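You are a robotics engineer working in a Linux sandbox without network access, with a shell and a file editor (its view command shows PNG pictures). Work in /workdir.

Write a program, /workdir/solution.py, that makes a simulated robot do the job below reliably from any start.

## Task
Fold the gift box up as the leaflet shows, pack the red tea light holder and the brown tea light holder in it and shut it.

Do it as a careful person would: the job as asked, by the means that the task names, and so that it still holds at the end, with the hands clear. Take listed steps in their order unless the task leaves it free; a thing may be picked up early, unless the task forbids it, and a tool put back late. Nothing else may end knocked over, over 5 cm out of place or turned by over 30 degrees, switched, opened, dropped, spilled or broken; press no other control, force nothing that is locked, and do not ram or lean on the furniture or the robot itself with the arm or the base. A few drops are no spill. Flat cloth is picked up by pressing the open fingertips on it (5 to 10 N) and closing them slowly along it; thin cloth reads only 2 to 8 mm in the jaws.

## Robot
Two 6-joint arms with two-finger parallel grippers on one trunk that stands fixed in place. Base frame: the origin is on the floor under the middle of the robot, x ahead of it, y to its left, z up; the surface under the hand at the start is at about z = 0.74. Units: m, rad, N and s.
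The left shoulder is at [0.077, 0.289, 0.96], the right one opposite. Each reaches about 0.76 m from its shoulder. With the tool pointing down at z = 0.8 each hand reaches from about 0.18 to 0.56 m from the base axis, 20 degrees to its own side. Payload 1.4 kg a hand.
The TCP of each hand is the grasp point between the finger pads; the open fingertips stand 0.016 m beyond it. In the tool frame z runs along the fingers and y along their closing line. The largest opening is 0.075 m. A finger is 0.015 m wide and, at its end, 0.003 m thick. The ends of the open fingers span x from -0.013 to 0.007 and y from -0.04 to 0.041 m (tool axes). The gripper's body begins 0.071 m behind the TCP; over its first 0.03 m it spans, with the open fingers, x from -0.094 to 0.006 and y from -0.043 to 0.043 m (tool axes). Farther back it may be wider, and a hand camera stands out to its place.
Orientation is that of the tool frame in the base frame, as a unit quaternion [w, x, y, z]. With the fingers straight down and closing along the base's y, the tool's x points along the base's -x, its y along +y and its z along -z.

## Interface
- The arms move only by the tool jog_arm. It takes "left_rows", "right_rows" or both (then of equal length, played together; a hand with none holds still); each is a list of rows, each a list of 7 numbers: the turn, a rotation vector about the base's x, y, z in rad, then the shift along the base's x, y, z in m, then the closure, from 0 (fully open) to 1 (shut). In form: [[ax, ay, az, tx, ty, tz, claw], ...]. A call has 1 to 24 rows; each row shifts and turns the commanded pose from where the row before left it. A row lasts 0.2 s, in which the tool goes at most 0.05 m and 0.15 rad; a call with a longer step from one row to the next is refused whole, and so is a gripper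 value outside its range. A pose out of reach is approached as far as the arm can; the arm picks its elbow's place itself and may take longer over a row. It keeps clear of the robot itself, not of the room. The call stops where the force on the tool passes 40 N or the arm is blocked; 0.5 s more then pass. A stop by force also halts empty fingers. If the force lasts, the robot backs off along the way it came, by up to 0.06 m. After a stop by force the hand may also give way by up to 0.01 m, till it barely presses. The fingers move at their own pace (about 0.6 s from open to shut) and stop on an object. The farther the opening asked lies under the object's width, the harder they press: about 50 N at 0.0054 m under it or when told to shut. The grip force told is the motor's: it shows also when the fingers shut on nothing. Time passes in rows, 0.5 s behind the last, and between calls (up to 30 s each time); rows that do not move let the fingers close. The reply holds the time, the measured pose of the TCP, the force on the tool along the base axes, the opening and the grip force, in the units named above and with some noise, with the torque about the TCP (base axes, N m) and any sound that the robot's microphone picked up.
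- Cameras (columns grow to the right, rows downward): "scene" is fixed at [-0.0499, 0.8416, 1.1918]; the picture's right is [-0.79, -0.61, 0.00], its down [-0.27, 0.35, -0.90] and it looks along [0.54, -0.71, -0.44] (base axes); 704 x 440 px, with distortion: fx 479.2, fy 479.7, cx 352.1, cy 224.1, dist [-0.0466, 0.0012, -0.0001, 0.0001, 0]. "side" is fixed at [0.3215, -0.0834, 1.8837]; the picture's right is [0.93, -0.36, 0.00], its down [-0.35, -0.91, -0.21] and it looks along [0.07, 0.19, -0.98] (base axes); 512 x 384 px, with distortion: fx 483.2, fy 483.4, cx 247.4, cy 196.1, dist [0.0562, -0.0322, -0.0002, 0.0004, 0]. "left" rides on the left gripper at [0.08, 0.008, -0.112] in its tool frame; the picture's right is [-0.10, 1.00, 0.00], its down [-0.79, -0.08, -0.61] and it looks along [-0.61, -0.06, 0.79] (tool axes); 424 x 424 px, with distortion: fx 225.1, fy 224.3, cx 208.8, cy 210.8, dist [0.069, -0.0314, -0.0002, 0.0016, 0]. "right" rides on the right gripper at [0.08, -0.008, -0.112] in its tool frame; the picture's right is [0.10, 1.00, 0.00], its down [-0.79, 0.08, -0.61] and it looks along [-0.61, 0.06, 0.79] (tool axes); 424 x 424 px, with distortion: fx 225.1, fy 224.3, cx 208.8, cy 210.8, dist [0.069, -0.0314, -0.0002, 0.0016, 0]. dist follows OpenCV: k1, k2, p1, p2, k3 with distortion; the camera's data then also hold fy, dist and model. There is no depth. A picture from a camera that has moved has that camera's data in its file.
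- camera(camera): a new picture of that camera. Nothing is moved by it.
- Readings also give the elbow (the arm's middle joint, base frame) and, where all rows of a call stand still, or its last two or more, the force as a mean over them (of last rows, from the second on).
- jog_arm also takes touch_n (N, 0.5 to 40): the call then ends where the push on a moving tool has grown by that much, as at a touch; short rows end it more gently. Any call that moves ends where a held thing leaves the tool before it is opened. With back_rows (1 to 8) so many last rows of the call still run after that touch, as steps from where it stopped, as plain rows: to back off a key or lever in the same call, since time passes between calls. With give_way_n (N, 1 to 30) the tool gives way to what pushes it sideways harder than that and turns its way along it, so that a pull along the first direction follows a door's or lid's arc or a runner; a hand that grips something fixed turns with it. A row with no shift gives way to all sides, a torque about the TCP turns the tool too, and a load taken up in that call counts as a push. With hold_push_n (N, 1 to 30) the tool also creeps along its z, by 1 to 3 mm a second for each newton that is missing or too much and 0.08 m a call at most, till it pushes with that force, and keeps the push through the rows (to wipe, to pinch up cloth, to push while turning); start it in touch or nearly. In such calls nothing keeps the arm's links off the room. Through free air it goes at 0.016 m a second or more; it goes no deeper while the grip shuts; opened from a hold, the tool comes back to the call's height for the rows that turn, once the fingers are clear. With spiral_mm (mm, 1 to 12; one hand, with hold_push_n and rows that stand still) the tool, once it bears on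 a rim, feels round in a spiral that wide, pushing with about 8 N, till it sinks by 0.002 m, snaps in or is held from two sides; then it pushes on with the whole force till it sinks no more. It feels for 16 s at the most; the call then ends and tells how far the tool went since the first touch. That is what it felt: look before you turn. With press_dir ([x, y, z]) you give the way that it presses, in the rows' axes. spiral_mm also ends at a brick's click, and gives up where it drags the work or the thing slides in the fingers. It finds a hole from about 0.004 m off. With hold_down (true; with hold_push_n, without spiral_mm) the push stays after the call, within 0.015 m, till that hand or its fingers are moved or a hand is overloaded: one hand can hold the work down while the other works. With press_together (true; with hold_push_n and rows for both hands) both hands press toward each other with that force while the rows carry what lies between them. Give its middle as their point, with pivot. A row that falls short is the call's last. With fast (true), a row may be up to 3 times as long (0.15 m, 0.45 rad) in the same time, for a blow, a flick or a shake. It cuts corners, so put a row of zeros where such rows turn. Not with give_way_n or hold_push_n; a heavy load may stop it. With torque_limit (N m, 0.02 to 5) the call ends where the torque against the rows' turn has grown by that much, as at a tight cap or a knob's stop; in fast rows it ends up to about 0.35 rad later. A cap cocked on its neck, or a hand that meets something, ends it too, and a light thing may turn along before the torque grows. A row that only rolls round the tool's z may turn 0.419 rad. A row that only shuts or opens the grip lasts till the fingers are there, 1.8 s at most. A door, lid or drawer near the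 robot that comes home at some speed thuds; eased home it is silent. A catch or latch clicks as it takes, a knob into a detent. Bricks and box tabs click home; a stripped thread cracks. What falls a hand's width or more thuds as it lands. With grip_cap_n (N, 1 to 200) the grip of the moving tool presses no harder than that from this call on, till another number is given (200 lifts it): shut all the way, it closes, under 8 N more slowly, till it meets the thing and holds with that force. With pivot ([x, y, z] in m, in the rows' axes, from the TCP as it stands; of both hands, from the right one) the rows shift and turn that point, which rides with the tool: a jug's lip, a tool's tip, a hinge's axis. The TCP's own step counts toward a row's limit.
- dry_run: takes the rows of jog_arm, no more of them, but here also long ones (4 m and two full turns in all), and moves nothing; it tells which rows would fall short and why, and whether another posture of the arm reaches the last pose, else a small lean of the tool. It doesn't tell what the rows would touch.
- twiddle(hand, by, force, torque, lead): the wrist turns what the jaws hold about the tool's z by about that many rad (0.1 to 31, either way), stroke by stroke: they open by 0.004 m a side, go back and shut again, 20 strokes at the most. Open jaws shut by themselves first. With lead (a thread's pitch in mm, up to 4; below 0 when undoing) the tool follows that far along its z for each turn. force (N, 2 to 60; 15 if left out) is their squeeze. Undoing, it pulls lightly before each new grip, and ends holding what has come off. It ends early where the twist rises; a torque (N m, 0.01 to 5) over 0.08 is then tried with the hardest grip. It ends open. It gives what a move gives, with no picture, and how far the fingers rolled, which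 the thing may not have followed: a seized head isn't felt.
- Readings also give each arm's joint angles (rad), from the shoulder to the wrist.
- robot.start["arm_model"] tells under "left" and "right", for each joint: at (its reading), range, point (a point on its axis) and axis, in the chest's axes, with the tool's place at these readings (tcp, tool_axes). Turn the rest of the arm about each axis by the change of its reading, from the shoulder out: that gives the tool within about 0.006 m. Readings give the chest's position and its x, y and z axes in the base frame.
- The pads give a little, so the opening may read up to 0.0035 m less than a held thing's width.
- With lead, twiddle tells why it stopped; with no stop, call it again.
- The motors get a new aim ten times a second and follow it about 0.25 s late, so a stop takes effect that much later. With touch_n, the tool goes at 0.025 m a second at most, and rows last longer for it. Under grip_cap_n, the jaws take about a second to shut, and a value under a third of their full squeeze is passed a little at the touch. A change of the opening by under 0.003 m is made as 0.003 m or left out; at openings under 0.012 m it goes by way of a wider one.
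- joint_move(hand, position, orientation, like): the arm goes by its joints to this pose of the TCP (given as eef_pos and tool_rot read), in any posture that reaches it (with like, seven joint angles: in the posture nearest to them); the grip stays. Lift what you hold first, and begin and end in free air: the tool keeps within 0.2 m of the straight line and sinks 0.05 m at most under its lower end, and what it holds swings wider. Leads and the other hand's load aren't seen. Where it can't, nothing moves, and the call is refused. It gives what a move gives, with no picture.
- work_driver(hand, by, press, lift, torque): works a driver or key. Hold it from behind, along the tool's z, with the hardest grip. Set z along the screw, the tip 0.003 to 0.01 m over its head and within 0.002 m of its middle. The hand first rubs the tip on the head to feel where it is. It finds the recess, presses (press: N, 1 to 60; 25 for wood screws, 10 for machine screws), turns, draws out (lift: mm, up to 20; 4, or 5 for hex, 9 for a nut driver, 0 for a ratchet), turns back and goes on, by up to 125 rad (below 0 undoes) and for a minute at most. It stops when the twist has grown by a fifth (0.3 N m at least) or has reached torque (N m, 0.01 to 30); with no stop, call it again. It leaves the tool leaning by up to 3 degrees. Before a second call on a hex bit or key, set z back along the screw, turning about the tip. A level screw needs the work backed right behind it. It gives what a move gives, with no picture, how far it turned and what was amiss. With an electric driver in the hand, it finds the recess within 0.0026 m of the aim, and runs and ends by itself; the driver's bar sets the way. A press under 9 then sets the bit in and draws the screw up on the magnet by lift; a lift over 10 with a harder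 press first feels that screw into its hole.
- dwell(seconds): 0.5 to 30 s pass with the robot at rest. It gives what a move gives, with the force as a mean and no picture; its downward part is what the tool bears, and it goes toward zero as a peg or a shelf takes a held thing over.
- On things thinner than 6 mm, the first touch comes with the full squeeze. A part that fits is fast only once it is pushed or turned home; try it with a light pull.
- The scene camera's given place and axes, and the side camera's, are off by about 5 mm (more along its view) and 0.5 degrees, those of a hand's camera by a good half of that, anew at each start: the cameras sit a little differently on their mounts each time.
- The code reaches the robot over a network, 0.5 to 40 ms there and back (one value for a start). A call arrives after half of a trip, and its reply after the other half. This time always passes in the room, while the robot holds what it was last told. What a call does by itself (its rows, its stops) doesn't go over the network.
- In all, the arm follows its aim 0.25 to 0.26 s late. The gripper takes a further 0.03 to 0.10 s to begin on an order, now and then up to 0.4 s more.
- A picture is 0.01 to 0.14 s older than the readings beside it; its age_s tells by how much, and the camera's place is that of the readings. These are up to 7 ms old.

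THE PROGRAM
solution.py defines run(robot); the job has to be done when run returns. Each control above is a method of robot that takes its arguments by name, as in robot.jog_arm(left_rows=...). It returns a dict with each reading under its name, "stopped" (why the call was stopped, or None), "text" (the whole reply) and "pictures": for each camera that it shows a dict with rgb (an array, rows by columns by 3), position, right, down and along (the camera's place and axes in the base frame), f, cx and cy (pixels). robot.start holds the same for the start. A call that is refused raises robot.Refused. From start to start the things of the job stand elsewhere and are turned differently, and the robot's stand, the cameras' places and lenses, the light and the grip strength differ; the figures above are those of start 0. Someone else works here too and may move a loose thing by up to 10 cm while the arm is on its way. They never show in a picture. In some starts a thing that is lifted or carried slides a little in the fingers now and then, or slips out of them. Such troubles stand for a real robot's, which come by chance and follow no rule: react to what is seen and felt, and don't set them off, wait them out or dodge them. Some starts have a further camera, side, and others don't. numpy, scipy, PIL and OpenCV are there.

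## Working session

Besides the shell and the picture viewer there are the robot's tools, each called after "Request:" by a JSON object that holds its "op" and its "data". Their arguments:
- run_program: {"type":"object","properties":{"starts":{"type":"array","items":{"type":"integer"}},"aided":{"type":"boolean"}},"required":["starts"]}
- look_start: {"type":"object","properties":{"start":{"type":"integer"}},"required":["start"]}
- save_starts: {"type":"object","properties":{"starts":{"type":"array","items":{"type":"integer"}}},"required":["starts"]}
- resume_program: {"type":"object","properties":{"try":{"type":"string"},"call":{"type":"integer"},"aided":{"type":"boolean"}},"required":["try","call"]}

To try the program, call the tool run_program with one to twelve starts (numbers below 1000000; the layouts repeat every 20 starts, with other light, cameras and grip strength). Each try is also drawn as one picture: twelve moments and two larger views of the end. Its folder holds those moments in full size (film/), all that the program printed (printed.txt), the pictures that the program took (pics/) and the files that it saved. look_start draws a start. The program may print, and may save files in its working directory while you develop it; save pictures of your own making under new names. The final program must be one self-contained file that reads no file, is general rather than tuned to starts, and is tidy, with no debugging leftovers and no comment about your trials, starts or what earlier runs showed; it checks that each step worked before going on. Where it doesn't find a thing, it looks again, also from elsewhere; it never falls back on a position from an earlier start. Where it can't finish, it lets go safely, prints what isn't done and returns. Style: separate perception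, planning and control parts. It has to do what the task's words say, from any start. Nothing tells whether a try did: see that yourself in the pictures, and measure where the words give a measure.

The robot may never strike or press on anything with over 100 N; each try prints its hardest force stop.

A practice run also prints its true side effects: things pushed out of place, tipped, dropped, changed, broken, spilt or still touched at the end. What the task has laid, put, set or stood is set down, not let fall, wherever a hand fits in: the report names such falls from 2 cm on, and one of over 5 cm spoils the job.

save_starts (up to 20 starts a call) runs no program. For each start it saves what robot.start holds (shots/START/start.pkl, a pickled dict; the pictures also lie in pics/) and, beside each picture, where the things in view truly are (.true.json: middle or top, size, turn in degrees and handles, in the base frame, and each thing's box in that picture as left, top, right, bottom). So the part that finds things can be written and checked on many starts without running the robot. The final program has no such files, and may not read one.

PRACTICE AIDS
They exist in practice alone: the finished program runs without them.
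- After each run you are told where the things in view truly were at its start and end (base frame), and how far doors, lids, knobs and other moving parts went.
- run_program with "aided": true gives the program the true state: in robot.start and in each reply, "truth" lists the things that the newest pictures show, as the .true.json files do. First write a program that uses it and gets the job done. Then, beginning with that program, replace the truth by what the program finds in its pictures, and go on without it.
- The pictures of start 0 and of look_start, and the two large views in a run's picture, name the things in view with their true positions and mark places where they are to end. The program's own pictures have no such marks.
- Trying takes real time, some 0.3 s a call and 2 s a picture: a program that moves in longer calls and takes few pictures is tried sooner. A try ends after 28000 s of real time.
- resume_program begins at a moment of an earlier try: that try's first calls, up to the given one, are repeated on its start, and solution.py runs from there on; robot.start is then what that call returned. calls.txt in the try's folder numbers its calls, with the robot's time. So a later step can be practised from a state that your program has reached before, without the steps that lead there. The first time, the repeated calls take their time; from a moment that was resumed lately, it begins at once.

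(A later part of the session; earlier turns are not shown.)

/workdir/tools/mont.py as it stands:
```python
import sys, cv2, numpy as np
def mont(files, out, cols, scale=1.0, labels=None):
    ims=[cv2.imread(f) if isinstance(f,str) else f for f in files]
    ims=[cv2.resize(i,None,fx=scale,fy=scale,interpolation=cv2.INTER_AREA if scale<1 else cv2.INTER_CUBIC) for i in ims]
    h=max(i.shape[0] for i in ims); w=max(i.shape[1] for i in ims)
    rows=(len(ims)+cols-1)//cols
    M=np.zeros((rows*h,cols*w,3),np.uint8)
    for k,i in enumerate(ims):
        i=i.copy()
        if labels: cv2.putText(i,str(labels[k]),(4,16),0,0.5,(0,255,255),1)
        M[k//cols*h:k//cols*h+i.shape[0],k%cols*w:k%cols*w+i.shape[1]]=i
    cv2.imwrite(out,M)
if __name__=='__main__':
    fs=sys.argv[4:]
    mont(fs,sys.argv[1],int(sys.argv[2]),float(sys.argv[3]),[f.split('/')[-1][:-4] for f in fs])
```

View /workdir/runs/103_start137/film.png

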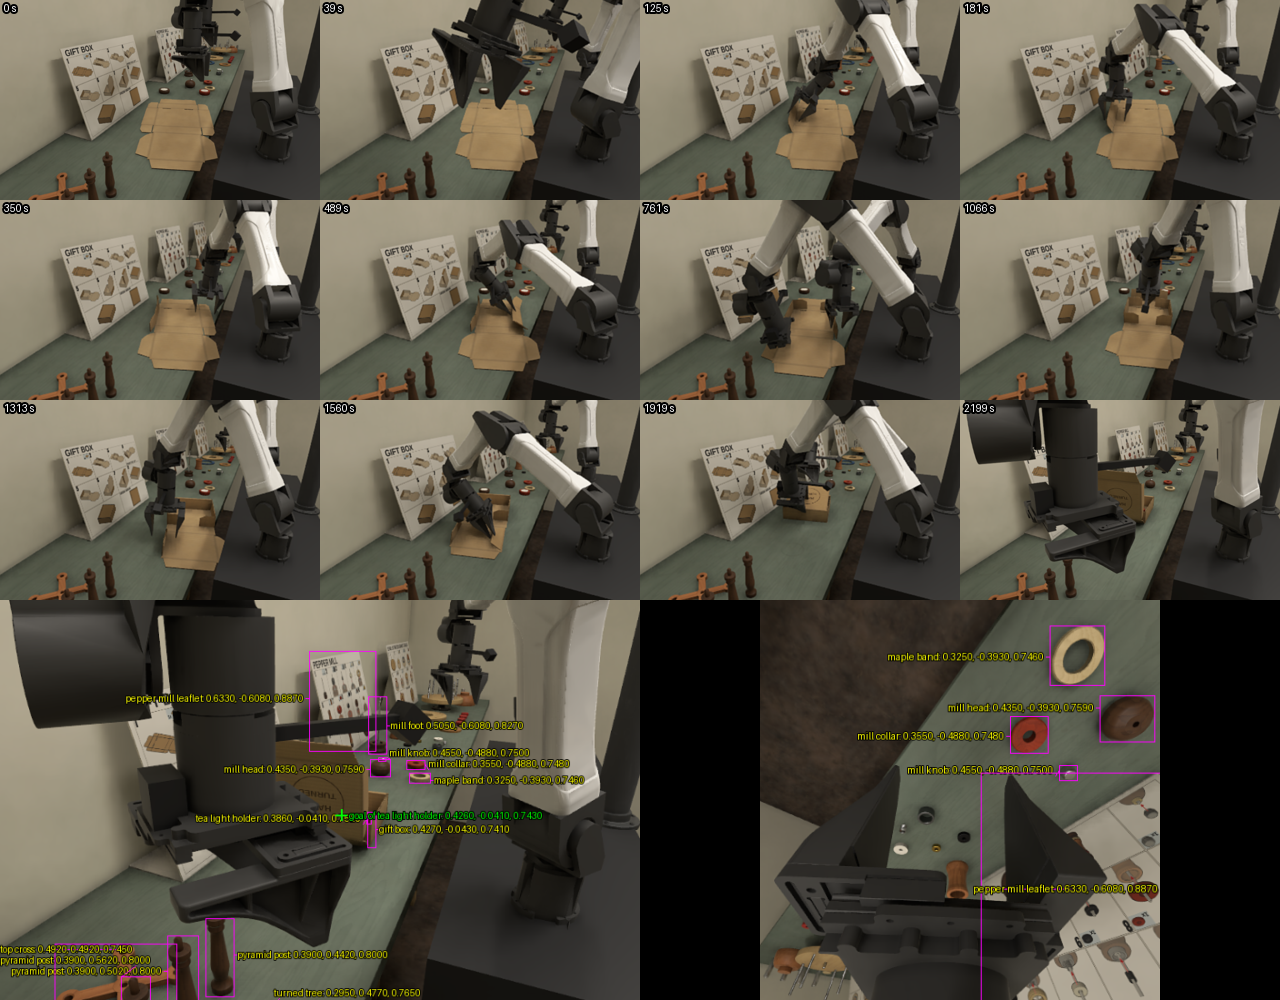

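```bash
cd /workdir; ls runs/103_start137/pics | grep png | tail -22 | tr '\n' ' '; ls runs/103_start137/film; tail -75 runs/103_start137/calls.txt | awk '{printf "%s:%s:%s ", $1,$2,substr($4,1,3)}'
```

```text
783_right.png 793_left.png 796_left.png 798_left.png 801_right.png 806_left.png 817_right.png 819_right.png 821_right.png 824_right.png 838_right.png 848_right.png 851_left.png 853_left.png 856_right.png 860_left.png 871_right.png 873_right.png 888_right.png 898_right.png 901_right.png 903_right.png 00_0s.png
01_39s.png
02_125s.png
03_181s.png
04_350s.png
05_489s.png
06_761s.png
07_1066s.png
08_1313s.png
09_1560s.png
10_1919s.png
11_2199s.png
775:2029.4:jog 776:2030.4:jog 777:2031.3:jog 778:2032.3:jog 779:2035.0:jog 780:2035.1:cam 781:2038.0:jog 782:2039.7:jog 783:2040.7:jog 784:2041.4:jog 785:2042.2:jog 786:2043.9:jog 787:2059.5:dwe 788:2061.0:jog 789:2065.1:jog 790:2065.1:cam 791:2074.2:jog 792:2077.3:jog 793:2077.4:cam 794:2081.3:jog 795:2081.3:cam 796:2087.9:jog 797:2092.3:jog 798:2092.3:cam 799:2096.8:jog 800:2097.7:jog 801:2101.3:jog 802:2101.3:cam 803:2105.3:jog 804:2106.2:jog 805:2107.2:jog 806:2108.1:jog 807:2109.1:jog 808:2110.0:jog 809:2110.8:jog 810:2119.3:dwe 811:2120.4:jog 812:2122.8:jog 813:2122.8:cam 814:2124.5:jog 815:2124.5:cam 816:2126.5:jog 817:2127.5:jog 818:2128.6:jog 819:2129.6:jog 820:2130.5:jog 821:2131.5:jog 822:2132.2:jog 823:2133.0:jog 824:2133.9:jog 825:2135.1:jog 826:2136.2:jog 827:2137.1:jog 828:2139.4:jog 829:2139.5:cam 830:2142.6:jog 831:2143.9:jog 832:2145.1:jog 833:2146.1:jog 834:2146.8:jog 835:2149.2:jog 836:2164.7:dwe 837:2166.2:jog 838:2169.6:jog 839:2169.7:cam 840:2179.0:jog 841:2181.9:jog 842:2181.9:cam 843:2186.0:jog 844:2186.1:cam 845:2189.4:jog 846:2190.5:jog 847:2192.3:jog 848:2193.4:jog 849:2198.9:jog 
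```

```bash
cd /workdir/runs/103_start137 && ls pics/*.png | tail -20 | tr '\n' ' '; python3 ../../tools/mont.py /workdir/view/m137.png 5 0.75 $(ls pics/*.png | tail -20); grep -c cam calls.txt; grep cam calls.txt | tail -20 | awk '{printf "%s:%s ", $1,$2}'
```

```text
pics/796_left.png pics/798_left.png pics/801_right.png pics/806_left.png pics/817_right.png pics/819_right.png pics/821_right.png pics/824_right.png pics/838_right.png pics/848_right.png pics/851_left.png pics/853_left.png pics/856_right.png pics/860_left.png pics/871_right.png pics/873_right.png pics/888_right.png pics/898_right.png pics/901_right.png pics/903_right.png 132
739:1972.7 741:1976.3 744:1986.8 749:1995.0 760:2016.2 762:2017.7 764:2019.0 766:2020.2 780:2035.1 790:2065.1 793:2077.4 795:2081.3 798:2092.3 802:2101.3 813:2122.8 815:2124.5 829:2139.5 839:2169.7 842:2181.9 844:2186.1 
```

View /workdir/view/m137.png

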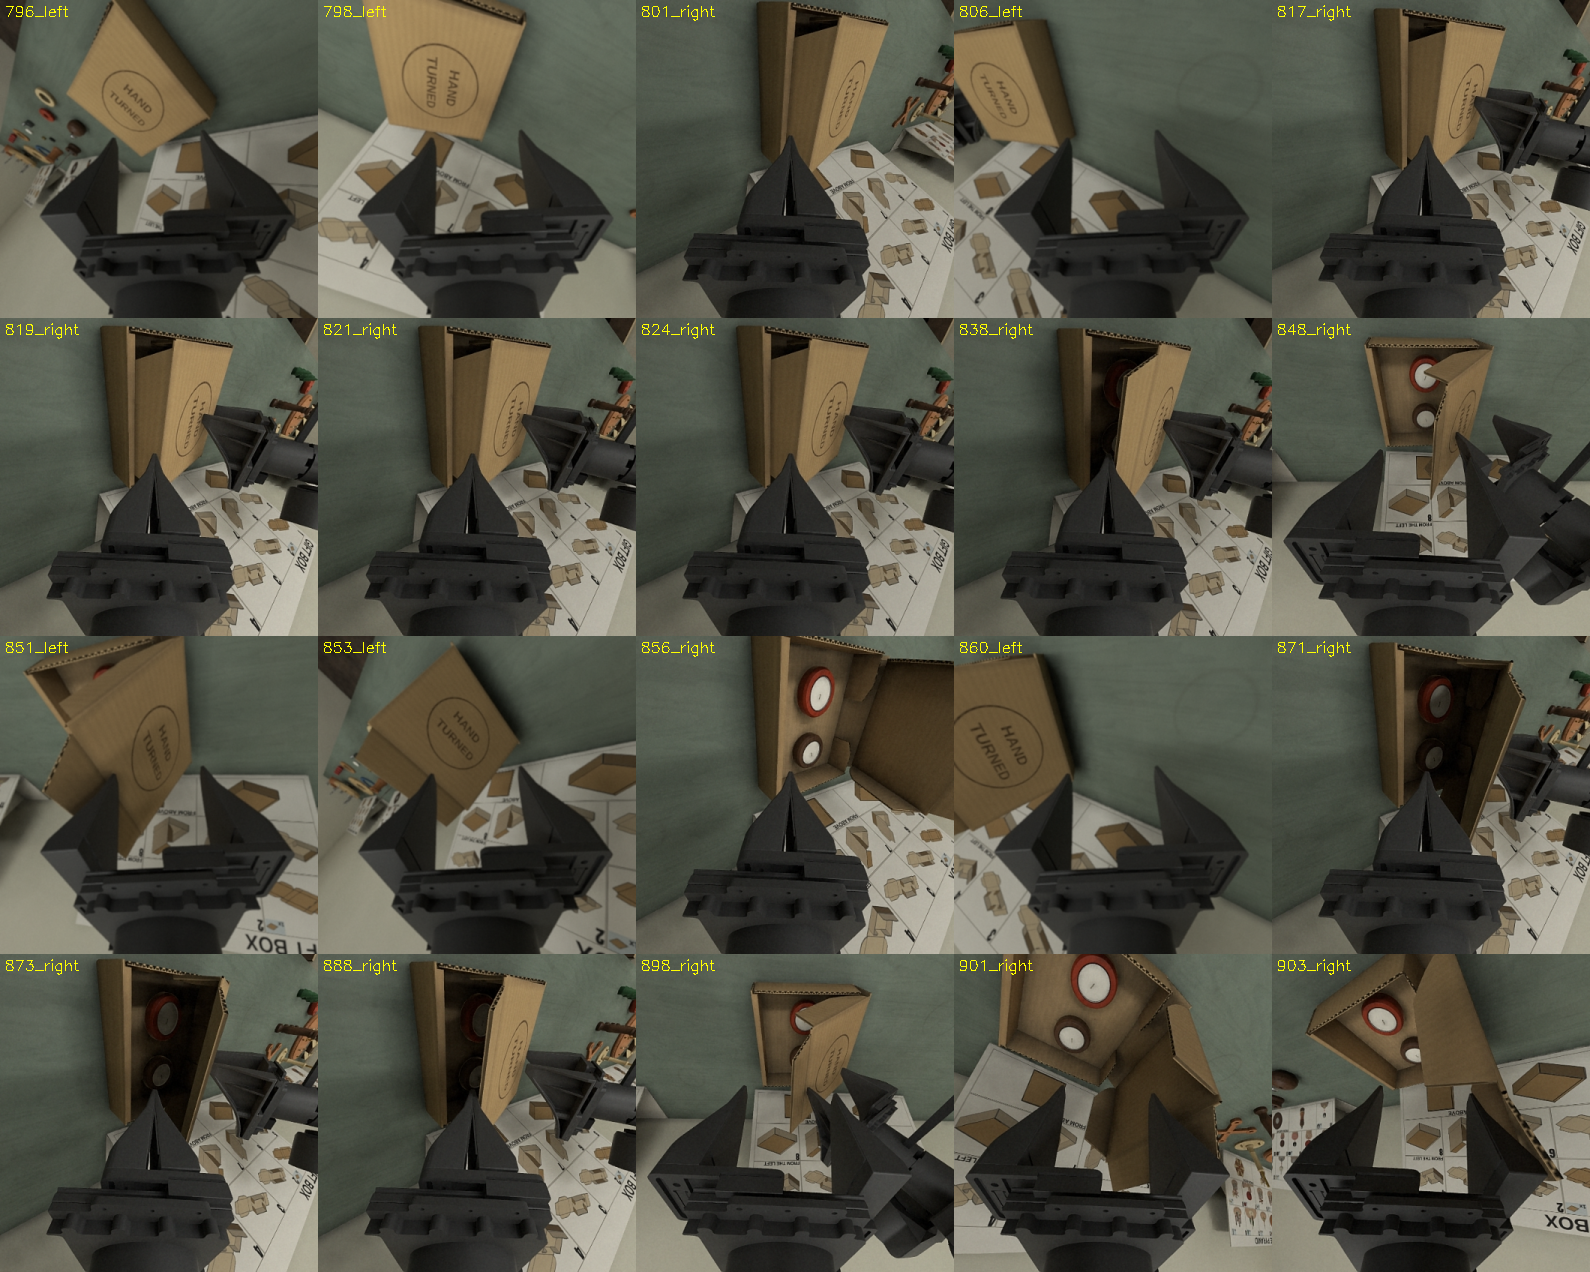

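```bash
cd /workdir/runs/103_start137 && python3 ../../tools/mont.py /workdir/view/m137.png 4 0.95 $(ls pics/*.png | tail -28 | head -12)
```

```text
(no output)
```

View /workdir/view/m137.png

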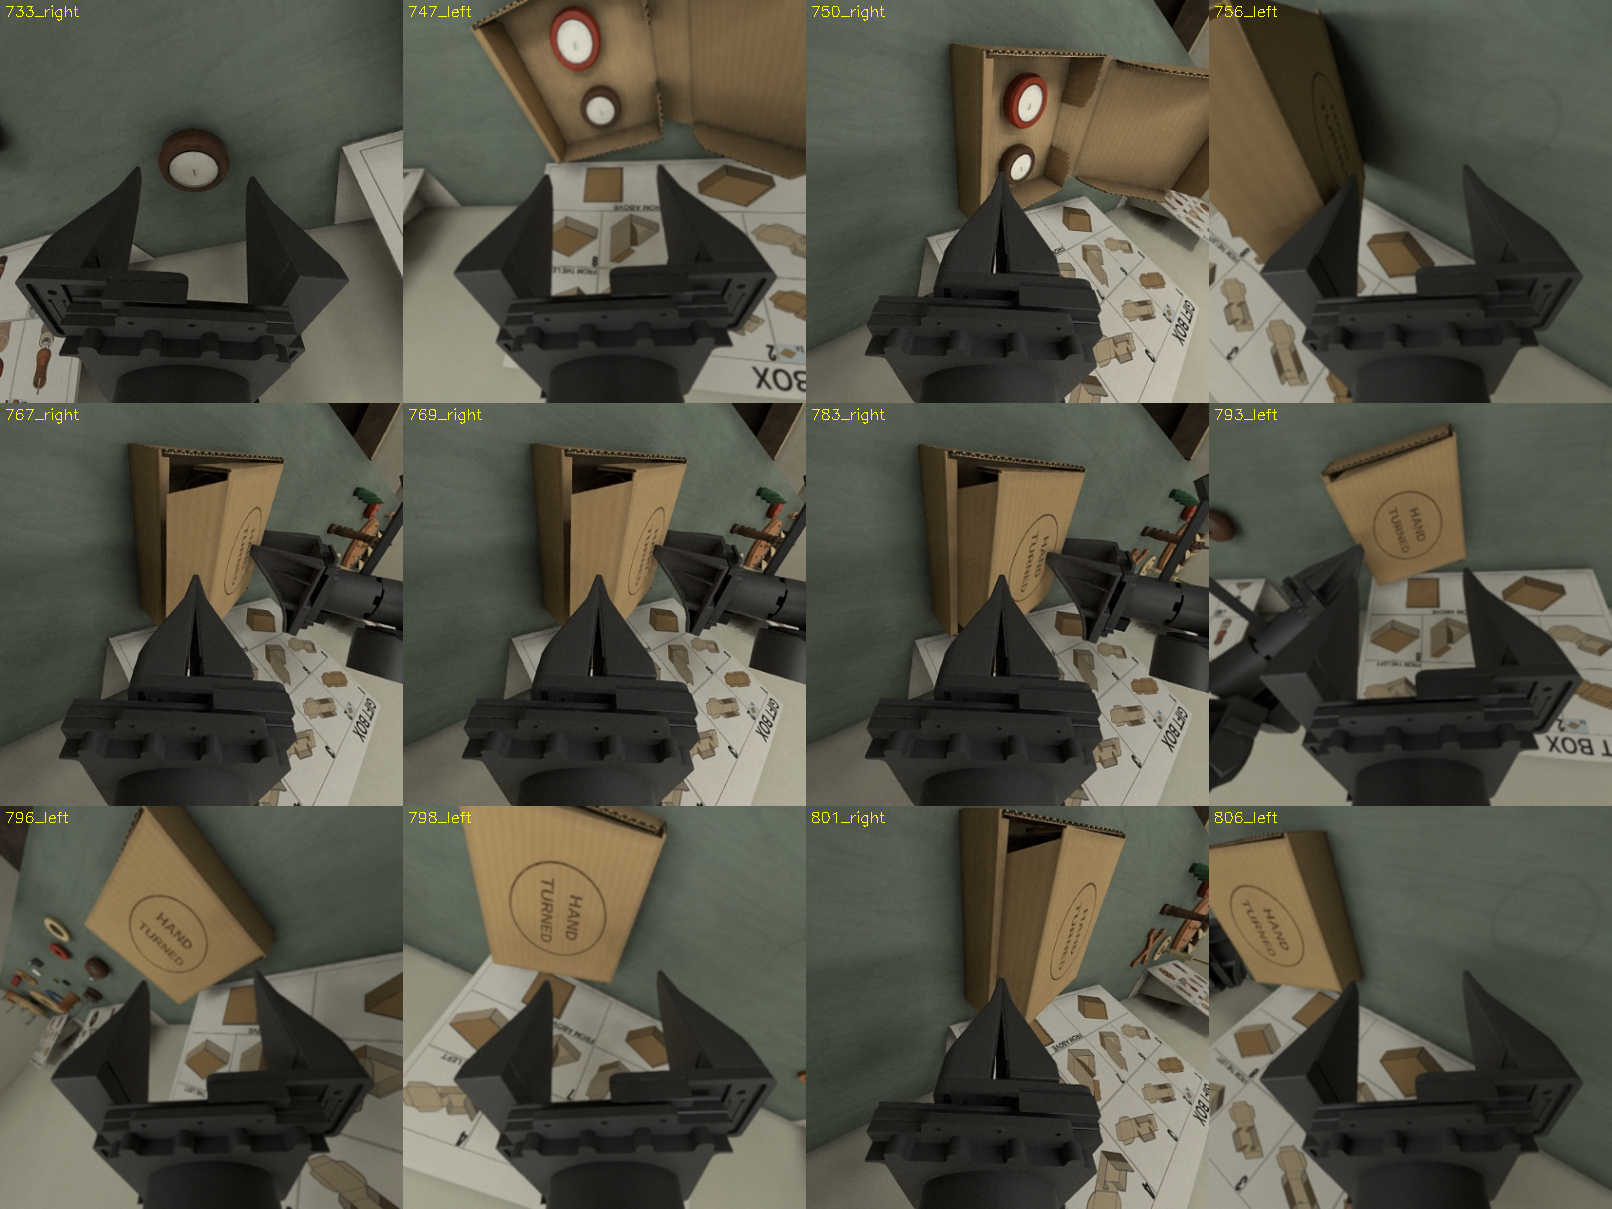

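```bash
cd /workdir && sed -n '690,742p' runs/103_start137/calls.txt | awk '{printf "%s:%s:%s ", $1,$2,substr($4,1,3)}'; echo; grep -n "def tangles" -A10 dev/viz.py; grep -n "^SH" dev/viz.py; for r in 099_start61 099_start66 102_start124 102_start128; do echo "## $r"; sed -n '/MARK H2/,$p' runs/$r/out.txt | grep -E " (push|down|press|held|MARK) " | sed -E 's/ +/ /g' | cut -c1-170; done
```

```text
690:1872.3:jog 691:1872.3:cam 692:1878.1:jog 693:1885.8:jog 694:1885.8:cam 695:1888.6:jog 696:1889.3:jog 697:1890.1:jog 698:1891.0:jog 699:1894.2:jog 700:1894.3:cam 701:1897.7:jog 702:1898.7:jog 703:1899.6:jog 704:1900.6:jog 705:1901.5:jog 706:1902.5:jog 707:1903.2:jog 708:1911.8:dwe 709:1912.9:jog 710:1915.3:jog 711:1915.3:cam 712:1917.3:jog 713:1917.4:cam 714:1919.0:jog 715:1920.2:jog 716:1921.3:jog 717:1922.5:jog 718:1923.4:jog 719:1924.2:jog 720:1924.9:jog 721:1926.3:jog 722:1927.3:jog 723:1928.2:jog 724:1929.0:jog 725:1931.5:jog 726:1931.6:cam 727:1933.9:jog 728:1935.2:jog 729:1936.8:jog 730:1938.2:jog 731:1939.1:jog 732:1940.8:jog 733:1956.4:dwe 734:1959.1:jog 735:1962.1:jog 736:1962.2:cam 737:1969.4:jog 738:1972.6:jog 739:1972.7:cam 740:1976.3:jog 741:1976.3:cam 742:1982.5:jog 
5:def tangles(tr): return {TN[t['name'][9:]]:t['now'] for t in tr or [] if t['name'][9:] in TN}
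6-def overlay(view,poses,z=2,mask=True):
7-    im=view.rgb.copy()
8-    if mask: im[view.usable==0]=im[view.usable==0]*.6+(0,0,60)
9-    im=cv2.resize(im.astype(np.uint8)[...,::-1],None,fx=z,fy=z,interpolation=cv2.INTER_CUBIC).copy()
10-    e=Edges(view,poses);f,_=e.match(2.)
11-    for p,k,o in zip(e.pixel,e.kind,f):
12-        c=[(0,255,0),(255,255,0),(255,0,255),(255,128,0),(0,255,255)][k] if o else (0,0,255)
13-        cv2.circle(im,tuple(int(x) for x in (p+.5)*z),1,c,-1)
14-    return im
15-def tile(ims,cols,path='/workdir/view/a.png'):
4:SH=dict(zip(TN.values(),'L R LF RF LB RB F T I B D LW RW P'.split()))
## 099_start61
831 === MARK H2 t 2249 R89 B44 RB86 F89 RF90 L89 LB86 D7 RW98 T89 LF90 I90 P59 LW94 (339, 9, 0, 1.0, 0)
858 push 22.0 70 l[ 8 17 76] F[ 0 1 -1] w60 r[ 8 -87 84] F[ 0 0 -1] w0 B90 D69 RW98 P67 LW94 (339, 9, 0, 1.0, 0)
859 push 22.0 85 l[ 8 18 76] F[ 0 1 -1] w60 r[ 8 -82 79] F[ 0 2 -1] w0 B88 D71 RW98 P77 LW94 (339, 9, 0, 1.0, 0)
860 push 22.0 100 l[ 8 18 75] F[0 1 0] w60 r[ 7 -76 73] F[ 0 2 -1] w0 B86 D73 RW98 P90 LW94 (339, 9, 0, 1.0, 0)
861 push 22.0 112 l[ 8 19 75] F[0 0 0] w60 r[ 7 -70 73] F[ 0 3 -1] w0 B86 D73 RW98 P102 LW94 (339, 9, 0, 1.0, 0)
862 push 22.0 112 l[ 8 19 75] F[0 0 0] w60 r[ 7 -69 72] F[0 3 0] w0 B86 D73 RW98 P103 LW94 (339, 9, 0, 1.0, 0)
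863 down 0.3 l[ 8 19 75] F[ 0 -1 0] w60 r[ 7 -68 70] F[1 2 1] w0 B86 D74 RW98 P105 LW94 (339, 9, 0, 1.0, 0)
864 down 0.6 l[ 8 19 73] F[ 0 -3 -3] w58 r[ 8 -69 67] F[1 2 1] w0 B89 D73 RW98 P110 LW94 (339, 8, 0, 1.0, 0)
865 down 0.9 l[ 9 18 70] F[ 1 -5 -6] w58 r[ 8 -73 60] F[0 2 2] w0 B90 D74 RW98 P107 LW94 (339, 8, 0, 1.0, 0)
866 down 1 l[ 9 18 68] F[ 1 -7 -8] w58 r[ 7 -74 59] F[0 3 1] w0 B90 D77 RW98 P106 LW94 (339, 8, 0, 1.0, 0)
867 down 1 l[ 9 18 67] F[ 0 -8 -10] w58 r[ 7 -75 59] F[1 4 1] w0 B90 D78 RW98 P105 LW94 (339, 8, 0, 1.0, 0)
871 press 15 l[10 18 57] F[ 0 -2 -5] w57 r[ 11 -54 65] F[ 0 1 -1] w0 B90 D90 RW98 P90 LW94 (340, 3, 0, 1.0, 0)
872 press 5 l[10 18 57] F[ 0 -2 -5] w57 r[ 8 -52 54] F[0 0 0] w0 B90 D90 RW98 P90 LW94 (340, 3, 0, 1.0, 0)
873 press 1 l[10 18 57] F[ 0 -2 -5] w57 r[ 8 -53 50] F[0 0 0] w0 B90 D90 RW98 P90 LW94 (340, 3, 0, 1.0, 0)
874 press 1 l[10 18 57] F[ 0 -2 -5] w57 r[ 8 -53 50] F[0 0 0] w0 B90 D90 RW98 P90 LW94? (340, 3, 0, 1.0, 0)
876 held l[ 11 47 101] F[0 0 0] w75 r[ 8 -53 50] F[0 0 0] w0 B90 D91 RW98 P89 LW94? (340, 3, 0, 1.0, 0)
884 === MARK D t 2349 R89 B90 RB90 F89 RF90 L89 LB90 D91 RW98 T89 LF90 I90 P89 LW94 (340, 3, 0, 1.0, 0)
## 099_start66
777 === MARK H2 t 2016 LB86 B40 L90 LW97 D12 RB86 R90 LF90 F89 RW94 T93 I86 RF90 P60 (405, 73, 0, 1.0, 0)
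806 push 19.6 70 l[-4 23 74] F[-1 1 -1] w60 r[ -2 -82 79] F[0 0 0] w0 B90 LW97 D70 RW94 P67 (405, 75, 0, 2.0, 0)
807 push 19.6 85 l[-4 23 74] F[0 1 0] w60 r[ -2 -79 69] F[ 0 1 -1] w0 B90 LW97 D73 RW94 P78 (405, 75, 0, 2.0, 0)
808 push 19.6 100 l[-4 24 73] F[0 0 0] w60 r[ -1 -71 68] F[ 0 2 -1] w0 B88 LW97 D74 RW94 P92 (405, 75, 0, 2.0, 0)
809 push 19.6 112 l[-4 25 73] F[0 0 1] w60 r[ -3 -67 66] F[0 2 0] w0 B87 LW97 D75 RW94 P101 (405, 75, 0, 2.0, 0)
810 push 19.6 112 l[-4 24 73] F[0 0 2] w60 r[ -3 -65 66] F[0 3 0] w0 B87 LW97 D75 RW94 P104 (405, 76, 0, 2.0, 0)
811 down 0.3 l[-4 25 74] F[ 0 -2 0] w60 r[ -3 -65 67] F[0 2 0] w0 B86 LW97 D74 RW94 P106 (405, 76, 0, 2.0, 0)
812 down 0.6 l[-5 27 73] F[ 1 -4 -2] w58 r[ -4 -62 65] F[0 2 1] w0 B87 LW97 D75 RW94 P110 (406, 73, 0, 2.0, 0)
813 down 0.9 l[-4 25 72] F[ 1 -6 -4] w58 r[ -3 -64 60] F[0 2 1] w0 B89 LW97 D74 RW94 P110 (406, 73, 0, 2.0, 0)
814 down 1 l[-4 24 71] F[ 1 -7 -7] w58 r[ -3 -65 60] F[0 2 1] w0 B90 LW97 D73 RW94 P112 (406, 73, 0, 2.0, 0)
815 down 1 l[-4 23 70] F[ 2 -9 -9] w58 r[ -3 -66 60] F[0 2 1] w0 B90 LW97 D75 RW94 P112 (406, 73, 0, 2.0, 0)
819 press 15 l[-4 24 58] F[ 1 -3 -5] w58 r[ -4 -47 62] F[0 0 0] w0 B90 LW97 D90 RW94 P91 (408, 64, 0, 1.0, 0)
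820 press 5 l[-4 24 58] F[ 1 -3 -5] w58 r[ -2 -46 55] F[0 0 0] w0 B90 LW97 D90 RW94 P90 (408, 64, 0, 1.0, 0)
821 press 1 l[-4 24 58] F[ 1 -3 -5] w58 r[ -1 -45 50] F[0 0 0] w0 B90 LW97? D90 RW94 P90 (408, 64, 0, 1.0, 0)
822 press 1 l[-4 24 58] F[ 0 -3 -5] w58 r[ -1 -46 50] F[0 0 0] w0 B90 LW97? D90 RW94 P90 (408, 64, 0, 1.0, 0)
824 held l[ -6 56 100] F[0 0 0] w75 r[ -2 -44 49] F[0 0 0] w0 B87 LW97? D93 RW94 P87 (408, 63, 0, 1.0, 0)
832 === MARK D t 2120 LB89 B87 L90 LW97 D93 RB89 R90 LF90 F89 RW94 T93 I86 RF90 P87 (408, 63, 0, 1.0, 0)
## 102_start124
847 === MARK H2 t 2257 RB85 B39 R89 RW97 D12 RF90 LB85 F89 L89 LW91 LF90 T91 I88 P59 (357, 70, 0, 1.0, 0)
870 push 22.5 70 l[-11 18 73] F[ 0 -1 -2] w60 r[-12 -86 87] F[ 0 2 -1] w0 B90 RW97 D68 LW91 P68 (358, 72, 0, 1.0, 0)
871 push 22.5 85 l[-12 18 72] F[ 0 -1 -1] w60 r[-12 -81 78] F[ 0 2 -1] w0 B89 RW97 D70 LW91 P83 (358, 72, 0, 1.0, 0)
872 push 22.5 100 l[-12 19 70] F[0 0 0] w60 r[-12 -74 74] F[0 2 0] w0 B88 RW97 D71 LW91 P98 (358, 72, 0, 1.0, 0)
873 push 22.5 112 l[-12 20 70] F[0 0 1] w60 r[-13 -70 73] F[0 3 0] w0 B88 RW97 D72 LW91 P107 (358, 72, 0, 1.0, 0)
874 push 22.5 112 l[-12 20 70] F[0 0 1] w60 r[-13 -69 73] F[0 3 0] w0 B88 RW97 D72 LW91 P108 (358, 72, 0, 1.0, 0)
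875 down 0.3 l[-11 20 70] F[ 0 -2 1] w60 r[-13 -68 73] F[0 4 0] w0 B87 RW97 D72 LW91 P110 (358, 72, 0, 1.0, 0)
876 down 0.6 l[-12 20 68] F[ 0 -3 -1] w60 r[-12 -67 68] F[1 3 0] w0 B88 RW97 D74 LW91 P113 (358, 72, 0, 1.0, 0)
877 down 0.9 l[-11 19 65] F[ 1 -5 -3] w58 r[-12 -67 60] F[1 3 1] w0 B90 RW97 D75 LW91 P120 (358, 70, 0, 1.0, 0)
878 down 1 l[-11 18 64] F[ 1 -6 -5] w58 r[-12 -68 59] F[1 2 2] w0 B90 RW97 D75 LW91 P120 (358, 70, 0, 1.0, 0)
879 down 1 l[-11 20 64] F[ 1 -7 -8] w58 r[-14 -68 59] F[0 1 3] w0 B90 RW97 D75 LW91 P120 (359, 69, 0, 2.0, 0)
883 press 15 l[-11 20 56] F[ 0 -2 -3] w58 r[-11 -50 62] F[0 0 0] w0 B90 RW97 D85 LW91 P94 (359, 63, 0, 1.0, 0)
884 press 5 l[-11 20 55] F[ 0 -2 -3] w57 r[-11 -50 57] F[ 0 1 -1] w0 B90 RW97 D88 LW91? P92 (359, 63, 0, 1.0, 0)
885 press 1 l[-10 20 54] F[ 0 -2 -3] w57 r[-10 -50 51] F[ 0 1 -1] w0 B89 RW97 D92 LW91? P88 (359, 63, 0, 1.0, 0)
886 press 1 l[-10 20 53] F[ 0 -1 -2] w57 r[-11 -49 49] F[ 0 1 -1] w0 B88 RW97 D93 LW91? P87 (359, 63, 0, 1.0, 0)
888 held l[-11 48 100] F[0 0 0] w75 r[-11 -49 49] F[ 0 1 -1] w0 B88 RW97 D93 LW91? P87 (359, 63, 0, 1.0, 0)
896 === MARK D t 2353 RB90 B88 R89 RW97 D93 RF90 LB90 F89 L89 LW91 LF90 T91 I88 P87 (359, 63, 0, 1.0, 0)
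## 102_start128
966 === MARK H2 t 2548 RB85 B35 R90 RW97 D18 LB85 L90 F89 RF90 T94 I85 P60 LW94 LF90 (359, 61, 0, 0.0, 0)
992 push 21.3 70 l[-13 30 77] F[-1 1 0] w60 r[-12 -74 84] F[0 0 0] w0 B90 RW97 D69 P68 LW94 (359, 61, 0, 0.0, 0)
993 push 21.3 85 l[-13 30 77] F[-1 2 0] w60 r[-12 -71 76] F[ 0 1 -1] w0 B88 RW97 D73 P77 LW94 (359, 61, 0, 0.0, 0)
994 push 21.3 100 l[-14 31 76] F[0 1 0] w60 r[-12 -65 72] F[0 1 0] w0 B85 RW97 D75 P88 LW94 (359, 62, 0, 0.0, 0)
995 push 21.3 112 l[-14 31 76] F[0 0 1] w60 r[-12 -60 69] F[0 2 0] w0 B85 RW97 D75 P98 LW94 (359, 62, 0, 0.0, 0)
996 push 21.3 112 l[-13 31 76] F[0 0 1] w60 r[-12 -58 70] F[0 1 1] w0 B85 RW97 D75 P102 LW94 (359, 62, 0, 0.0, 0)
997 down 0.3 l[-13 30 76] F[ 1 -2 0] w60 r[-11 -58 70] F[0 1 2] w0 B86 RW97 D74 P104 LW94 (359, 62, 0, 0.0, 0)
998 down 0.6 l[-12 30 74] F[ 1 -3 -2] w58 r[-11 -58 67] F[0 2 1] w0 B90 RW97 D71 P110 LW94 (359, 60, 0, 0.0, 0)
999 down 0.9 l[-12 29 72] F[ 1 -4 -5] w58 r[-12 -60 63] F[0 2 1] w0 B90 RW97 D73 P110 LW94 (359, 60, 0, 0.0, 0)
1000 down 1 l[-11 29 69] F[ 1 -6 -8] w58 r[-13 -61 60] F[0 2 1] w0 B90 RW97 D76 P110 LW94 (359, 60, 0, 0.0, 0)
1001 down 1 l[-11 29 67] F[ 1 -7 -10] w58 r[-13 -61 59] F[1 2 1] w0 B90 RW97 D78 P111 LW94 (359, 60, 0, 0.0, 0)
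1005 press 15 l[-11 28 58] F[ 1 -3 -5] w58 r[-11 -42 65] F[0 0 0] w0 B90 RW97 D89 P91 LW94 (360, 59, 0, 0.0, 0)
1006 press 5 l[-11 28 58] F[ 1 -3 -5] w58 r[ -9 -41 54] F[0 0 1] w0 B90 RW97 D90 P91 LW94 (360, 59, 0, 0.0, 0)
1007 press 1 l[-11 28 58] F[ 1 -3 -5] w58 r[-10 -42 51] F[ 0 -1 1] w0 B90 RW97 D90 P90 LW94 (360, 59, 0, 0.0, 0)
1008 press 1 l[-11 29 57] F[ 1 -3 -5] w58 r[-11 -42 50] F[ 0 -1 2] w0 B90 RW97 D91 P89 LW94 (360, 58, 0, 0.0, 0)
1010 held l[-11 62 103] F[0 0 0] w75 r[-11 -42 50] F[ 0 -1 2] w0 B88 RW97 D93 P86 LW94 (360, 58, 0, 0.0, 0)
1018 === MARK D t 2650 RB89 B88 R90 RW97 D93 LB89 L90 F89 RF90 T94 I85 P86 LW94 LF90 (360, 58, 0, 0.0, 0)
```

```bash
cd /workdir && cat > solution.py <<'EOF'
def show(tag, r):
    print(tag, r['clock'], {t['name'][9:]: round(t['now']) for t in r.get('truth') or [] if 'now' in t and t['name'].startswith('gift box')},
          [(t['centre'], t['yaw'], t['tilt']) for t in r.get('truth') or [] if t['name'] == 'gift box'])
def run(robot):
    show('start', robot.start)
    for cam in ('right', 'scene', 'left'):
        show(cam, robot.camera(camera=cam))
    r = robot.start
    print({k: r[k] for k in r if 'eef' in k or 'force' in k or 'width' in k})
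EOF
```

```text
(no output)
```

Request:
{"op": "resume_program", "data": {"try": "103_start137", "call": 724, "aided": true}}

```text
start 137: the program crashed; ended at 1929 s after 1 calls; force stops 1, the hardest at 40 N; side effects: gift back is still touched; gift lid is still touched; gift flap is still touched; picture: runs/104_start137/film.png
truly, at the start (base frame, m): gift box middle [0.377, -0.007, 0.741], turned 18.0 degrees; tea light holder middle [0.337, -0.318, 0.749], turned 89.0 degrees; gift box inside top [0.377, -0.005, 0.743], turned 18.0 degrees; tea light holder middle [0.532, -0.251, 0.749], turned -24.0 degrees; gift box left back ear middle [0.24, 0.06, 0.741], turned to 0.0 degrees (shut 90.0, open 0.0); gift box back wall middle [0.345, 0.094, 0.741], turned to -0.0 degrees (shut 90.0, open 0.0); gift box left side middle [0.272, -0.041, 0.741], turned to 0.0 degrees (shut 90.0, open 0.0); gift box left lid wing middle [0.218, 0.162, 0.741], turned to 0.0 degrees (shut 90.0, open 0.0); gift box lid middle [0.314, 0.19, 0.741], turned to -0.0 degrees (shut 90.0, open 0.0); gift box right back ear middle [0.45, 0.127, 0.741], turned to 0.0 degrees (shut 90.0, open 0.0); gift box left front ear middle [0.305, -0.143, 0.741], turned to -0.0 degrees (shut 90.0, open 0.0); gift box right lid wing middle [0.409, 0.223, 0.741], turned to 0.0 degrees (shut 90.0, open 0.0); gift box right side middle [0.483, 0.027, 0.741], turned to 0.0 degrees (shut 90.0, open 0.0); maple band middle [0.325, -0.393, 0.746], turned -90.0 degrees; gift box front wall middle [0.41, -0.108, 0.741], turned to -0.0 degrees (shut 90.0, open 0.0); gift box lid flap middle [0.285, 0.281, 0.741], turned to 0.0 degrees (shut 90.0, open 0.0)
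truly, at the end (base frame, m): gift box middle [0.431, -0.042, 0.741], turned 11.0 degrees; tea light holder middle [0.392, -0.048, 0.752], turned -17.0 degrees; gift box inside top [0.431, -0.04, 0.743], turned 11.0 degrees; tea light holder middle [0.47, -0.031, 0.752], turned 19.0 degrees; gift box lid flap middle [0.444, -0.105, 0.806], turned to 110.4 degrees (shut 90.0, open 0.0); gift box wall top middle [0.446, -0.119, 0.79], turned to 88.0 degrees (shut 90.0, open 0.0); gift box back wall middle [0.415, 0.038, 0.766], turned to 89.1 degrees (shut 90.0, open 0.0); gift box inner wall middle [0.446, -0.115, 0.766], turned to 91.1 degrees (shut 90.0, open 0.0); gift box front wall middle [0.447, -0.122, 0.766], turned to 89.4 degrees (shut 90.0, open 0.0); gift box left front ear middle [0.39, -0.13, 0.766], turned to 89.6 degrees (shut 90.0, open 0.0); gift box lid middle [0.429, -0.034, 0.807], turned to 77.4 degrees (shut 90.0, open 0.0); gift box right back ear middle [0.474, 0.047, 0.766], turned to 89.5 degrees (shut 90.0, open 0.0); gift box left back ear middle [0.357, 0.023, 0.766], turned to 89.5 degrees (shut 90.0, open 0.0); gift box right front ear middle [0.503, -0.108, 0.766], turned to 89.6 degrees (shut 90.0, open 0.0); gift box left lid wing middle [0.352, -0.057, 0.79], turned to 94.1 degrees (shut 90.0, open 0.0); gift box right lid wing middle [0.51, -0.026, 0.79], turned to 94.6 degrees (shut 90.0, open 0.0)
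truly, parts that move: gift box left back ear turns from 90 (shut) to 0 (open) degrees: 0 at the start, -25.3 to 146.7 on the way, 89.5 at the end; gift box back wall turns from 90 (shut) to 0 (open) degrees: -0 at the start, -0.7 to 90.5 on the way, 89.1 at the end; gift box left side turns from 90 (shut) to 0 (open) degrees: 0 at the start, 0 to 145.2 on the way, 89.1 at the end; gift box left lid wing turns from 90 (shut) to 0 (open) degrees: 0 at the start, 0 to 157.5 on the way, 94.1 at the end; gift box lid turns from 90 (shut) to 0 (open) degrees: -0 at the start, -0.8 to 78.3 on the way, 77.4 at the end; gift box right back ear turns from 90 (shut) to 0 (open) degrees: 0 at the start, -26.3 to 147.3 on the way, 89.5 at the end; gift box left front ear turns from 90 (shut) to 0 (open) degrees: -0 at the start, -25.4 to 139 on the way, 89.6 at the end; gift box right lid wing turns from 90 (shut) to 0 (open) degrees: 0 at the start, 0 to 159.1 on the way, 94.6 at the end
start 1929.0 {'lid flap': 110, 'wall top': 88, 'back wall': 89, 'inner wall': 91, 'front wall': 89, 'left front ear': 90, 'lid': 77, 'right back ear': 90, 'left back ear': 90, 'right front ear': 90, 'left lid wing': 94, 'right lid wing': 95} [([0.431, -0.042, 0.741], 11.0, 0)]
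Traceback (most recent call last):
  File "solution.py", line 7, in run
    show(cam, robot.camera(camera=cam))
    ~~~~^^^^^^^^^^^^^^^^^^^^^^^^^^^^^^^
  File "solution.py", line 2, in show
    print(tag, r['clock'], {t['name'][9:]: round(t['now']) for t in r.get('truth') or [] if 'now' in t and t['name'].startswith('gift box')},
               ~^^^^^^^^^
KeyError: 'clock'
```

```bash
cd /workdir && cat > solution.py <<'EOF'
def show(tag, r):
    print(tag, {t['name'][9:]: round(t['now'],1) for t in r.get('truth') or [] if 'now' in t and t['name'].startswith('gift box') and ('lid' in t['name'] or 'back' in t['name'])},
          [(t['centre'], t['yaw'], t['tilt']) for t in r.get('truth') or [] if t['name'] == 'gift box'])
def run(robot):
    r = robot.start
    show('start', r)
    print({k: r[k] for k in r if 'eef' in k or 'force' in k or 'width' in k})
    for k in range(6):
        r = robot.jog_arm(right_rows=[[0,0,0,0,0,.008,1]])
        show(f'up {k} {r["right_eef_pos"]}', robot.camera(camera='scene'))
    robot.dwell(seconds=10)
    show('later', robot.camera(camera='scene'))
EOF
```

```text
(no output)
```

Request:
{"op": "resume_program", "data": {"try": "103_start137", "call": 733, "aided": true}}

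```text
start 137: the program ran to its end; ended at 1972 s after 14 calls; force stops 0; side effects: gift lid is still touched; picture: runs/105_start137/film.png
truly, at the start (base frame, m): gift box middle [0.377, -0.007, 0.741], turned 18.0 degrees; tea light holder middle [0.337, -0.318, 0.749], turned 89.0 degrees; gift box inside top [0.377, -0.005, 0.743], turned 18.0 degrees; tea light holder middle [0.532, -0.251, 0.749], turned -24.0 degrees; gift box left back ear middle [0.24, 0.06, 0.741], turned to 0.0 degrees (shut 90.0, open 0.0); gift box back wall middle [0.345, 0.094, 0.741], turned to -0.0 degrees (shut 90.0, open 0.0); gift box left side middle [0.272, -0.041, 0.741], turned to 0.0 degrees (shut 90.0, open 0.0); gift box left lid wing middle [0.218, 0.162, 0.741], turned to 0.0 degrees (shut 90.0, open 0.0); gift box lid middle [0.314, 0.19, 0.741], turned to -0.0 degrees (shut 90.0, open 0.0); gift box right back ear middle [0.45, 0.127, 0.741], turned to 0.0 degrees (shut 90.0, open 0.0); gift box left front ear middle [0.305, -0.143, 0.741], turned to -0.0 degrees (shut 90.0, open 0.0); gift box right lid wing middle [0.409, 0.223, 0.741], turned to 0.0 degrees (shut 90.0, open 0.0); gift box right side middle [0.483, 0.027, 0.741], turned to 0.0 degrees (shut 90.0, open 0.0); maple band middle [0.325, -0.393, 0.746], turned -90.0 degrees; gift box front wall middle [0.41, -0.108, 0.741], turned to -0.0 degrees (shut 90.0, open 0.0); gift box lid flap middle [0.285, 0.281, 0.741], turned to 0.0 degrees (shut 90.0, open 0.0)
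truly, at the end (base frame, m): gift box middle [0.435, -0.056, 0.741], turned 10.0 degrees; tea light holder middle [0.395, -0.06, 0.752], turned -19.0 degrees; gift box lid flap middle [0.446, -0.123, 0.808], turned to 88.7 degrees (shut 90.0, open 0.0); gift box wall top middle [0.448, -0.133, 0.789], turned to 91.9 degrees (shut 90.0, open 0.0); gift box lid middle [0.433, -0.045, 0.808], turned to 79.7 degrees (shut 90.0, open 0.0); gift box inner wall middle [0.447, -0.129, 0.766], turned to 87.2 degrees (shut 90.0, open 0.0); gift box front wall middle [0.448, -0.136, 0.766], turned to 89.4 degrees (shut 90.0, open 0.0); gift box left front ear middle [0.391, -0.143, 0.766], turned to 89.6 degrees (shut 90.0, open 0.0); gift box left lid wing middle [0.354, -0.066, 0.791], turned to 93.4 degrees (shut 90.0, open 0.0); gift box back wall middle [0.421, 0.026, 0.766], turned to 86.0 degrees (shut 90.0, open 0.0); gift box left side middle [0.349, -0.07, 0.766], turned to 89.4 degrees (shut 90.0, open 0.0); gift box left back ear middle [0.363, 0.012, 0.766], turned to 89.3 degrees (shut 90.0, open 0.0); gift box right side middle [0.52, -0.041, 0.766], turned to 89.4 degrees (shut 90.0, open 0.0); gift box leaflet middle [0.633, 0.065, 0.887], turned -91.0 degrees; mill head middle [0.435, -0.393, 0.759], turned -90.0 degrees; maple band middle [0.325, -0.393, 0.746], turned -90.0 degrees
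truly, parts that move: gift box left back ear turns from 90 (shut) to 0 (open) degrees: 0 at the start, 0 to 89.5 on the way, 89.3 at the end; gift box back wall turns from 90 (shut) to 0 (open) degrees: -0 at the start, -0 to 89.1 on the way, 86 at the end; gift box left side turns from 90 (shut) to 0 (open) degrees: 0 at the start, 0 to 89.4 on the way, 89.4 at the end; gift box left lid wing turns from 90 (shut) to 0 (open) degrees: 0 at the start, 0 to 94.1 on the way, 93.4 at the end; gift box lid turns from 90 (shut) to 0 (open) degrees: -0 at the start, -0 to 79.8 on the way, 79.7 at the end; gift box right back ear turns from 90 (shut) to 0 (open) degrees: 0 at the start, 0 to 0 on the way, 0 at the end; gift box left front ear turns from 90 (shut) to 0 (open) degrees: -0 at the start, -0 to 89.6 on the way, 89.6 at the end; gift box right lid wing turns from 90 (shut) to 0 (open) degrees: 0 at the start, 0 to 0 on the way, 0 at the end
start {'lid flap': 88.5, 'lid': 79.8, 'left lid wing': 93.4, 'back wall': 85.9, 'left back ear': 89.3} [([0.435, -0.055, 0.741], 9.0, 0)]
{'left_eef_pos': [0.4145, 0.0049, 0.8702], 'left_wrist_force': [-0.4, 0.2, -1.6], 'left_mean force': [0.13, 0.15, -1.01], 'left_gripper_width': 0.0749, 'left_grasp_force': 0.1, 'right_eef_pos': [0.4233, -0.1036, 0.8261], 'right_wrist_force': [-0.7, -3.0, 22.0], 'right_mean force': [-1.1, -3.36, 22.21], 'right_gripper_width': 0.0, 'right_grasp_force': 41.9}
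up 0 [0.4234, -0.1036, 0.8269] {'lid flap': 88.5, 'lid': 79.8, 'left lid wing': 93.4, 'back wall': 85.9, 'left back ear': 89.3} [([0.435, -0.055, 0.741], 9.0, 0)]
up 1 [0.4237, -0.1034, 0.8277] {'lid flap': 88.6, 'lid': 79.8, 'left lid wing': 93.4, 'back wall': 85.9, 'left back ear': 89.3} [([0.435, -0.055, 0.741], 9.0, 0)]
up 2 [0.4238, -0.1034, 0.8283] {'lid flap': 88.6, 'lid': 79.7, 'left lid wing': 93.4, 'back wall': 86.0, 'left back ear': 89.3} [([0.435, -0.055, 0.741], 9.0, 0)]
up 3 [0.4242, -0.1043, 0.8293] {'lid flap': 88.6, 'lid': 79.7, 'left lid wing': 93.4, 'back wall': 86.0, 'left back ear': 89.3} [([0.435, -0.055, 0.741], 9.0, 0)]
up 4 [0.4249, -0.1048, 0.8302] {'lid flap': 88.7, 'lid': 79.7, 'left lid wing': 93.4, 'back wall': 86.0, 'left back ear': 89.3} [([0.435, -0.055, 0.741], 9.0, 0)]
up 5 [0.4248, -0.1059, 0.8309] {'lid flap': 88.7, 'lid': 79.6, 'left lid wing': 93.4, 'back wall': 86.0, 'left back ear': 89.3} [([0.435, -0.056, 0.741], 9.0, 0)]
later {'lid flap': 88.7, 'lid': 79.7, 'left lid wing': 93.4, 'back wall': 86.0, 'left back ear': 89.3} [([0.435, -0.056, 0.741], 10.0, 0)]
```

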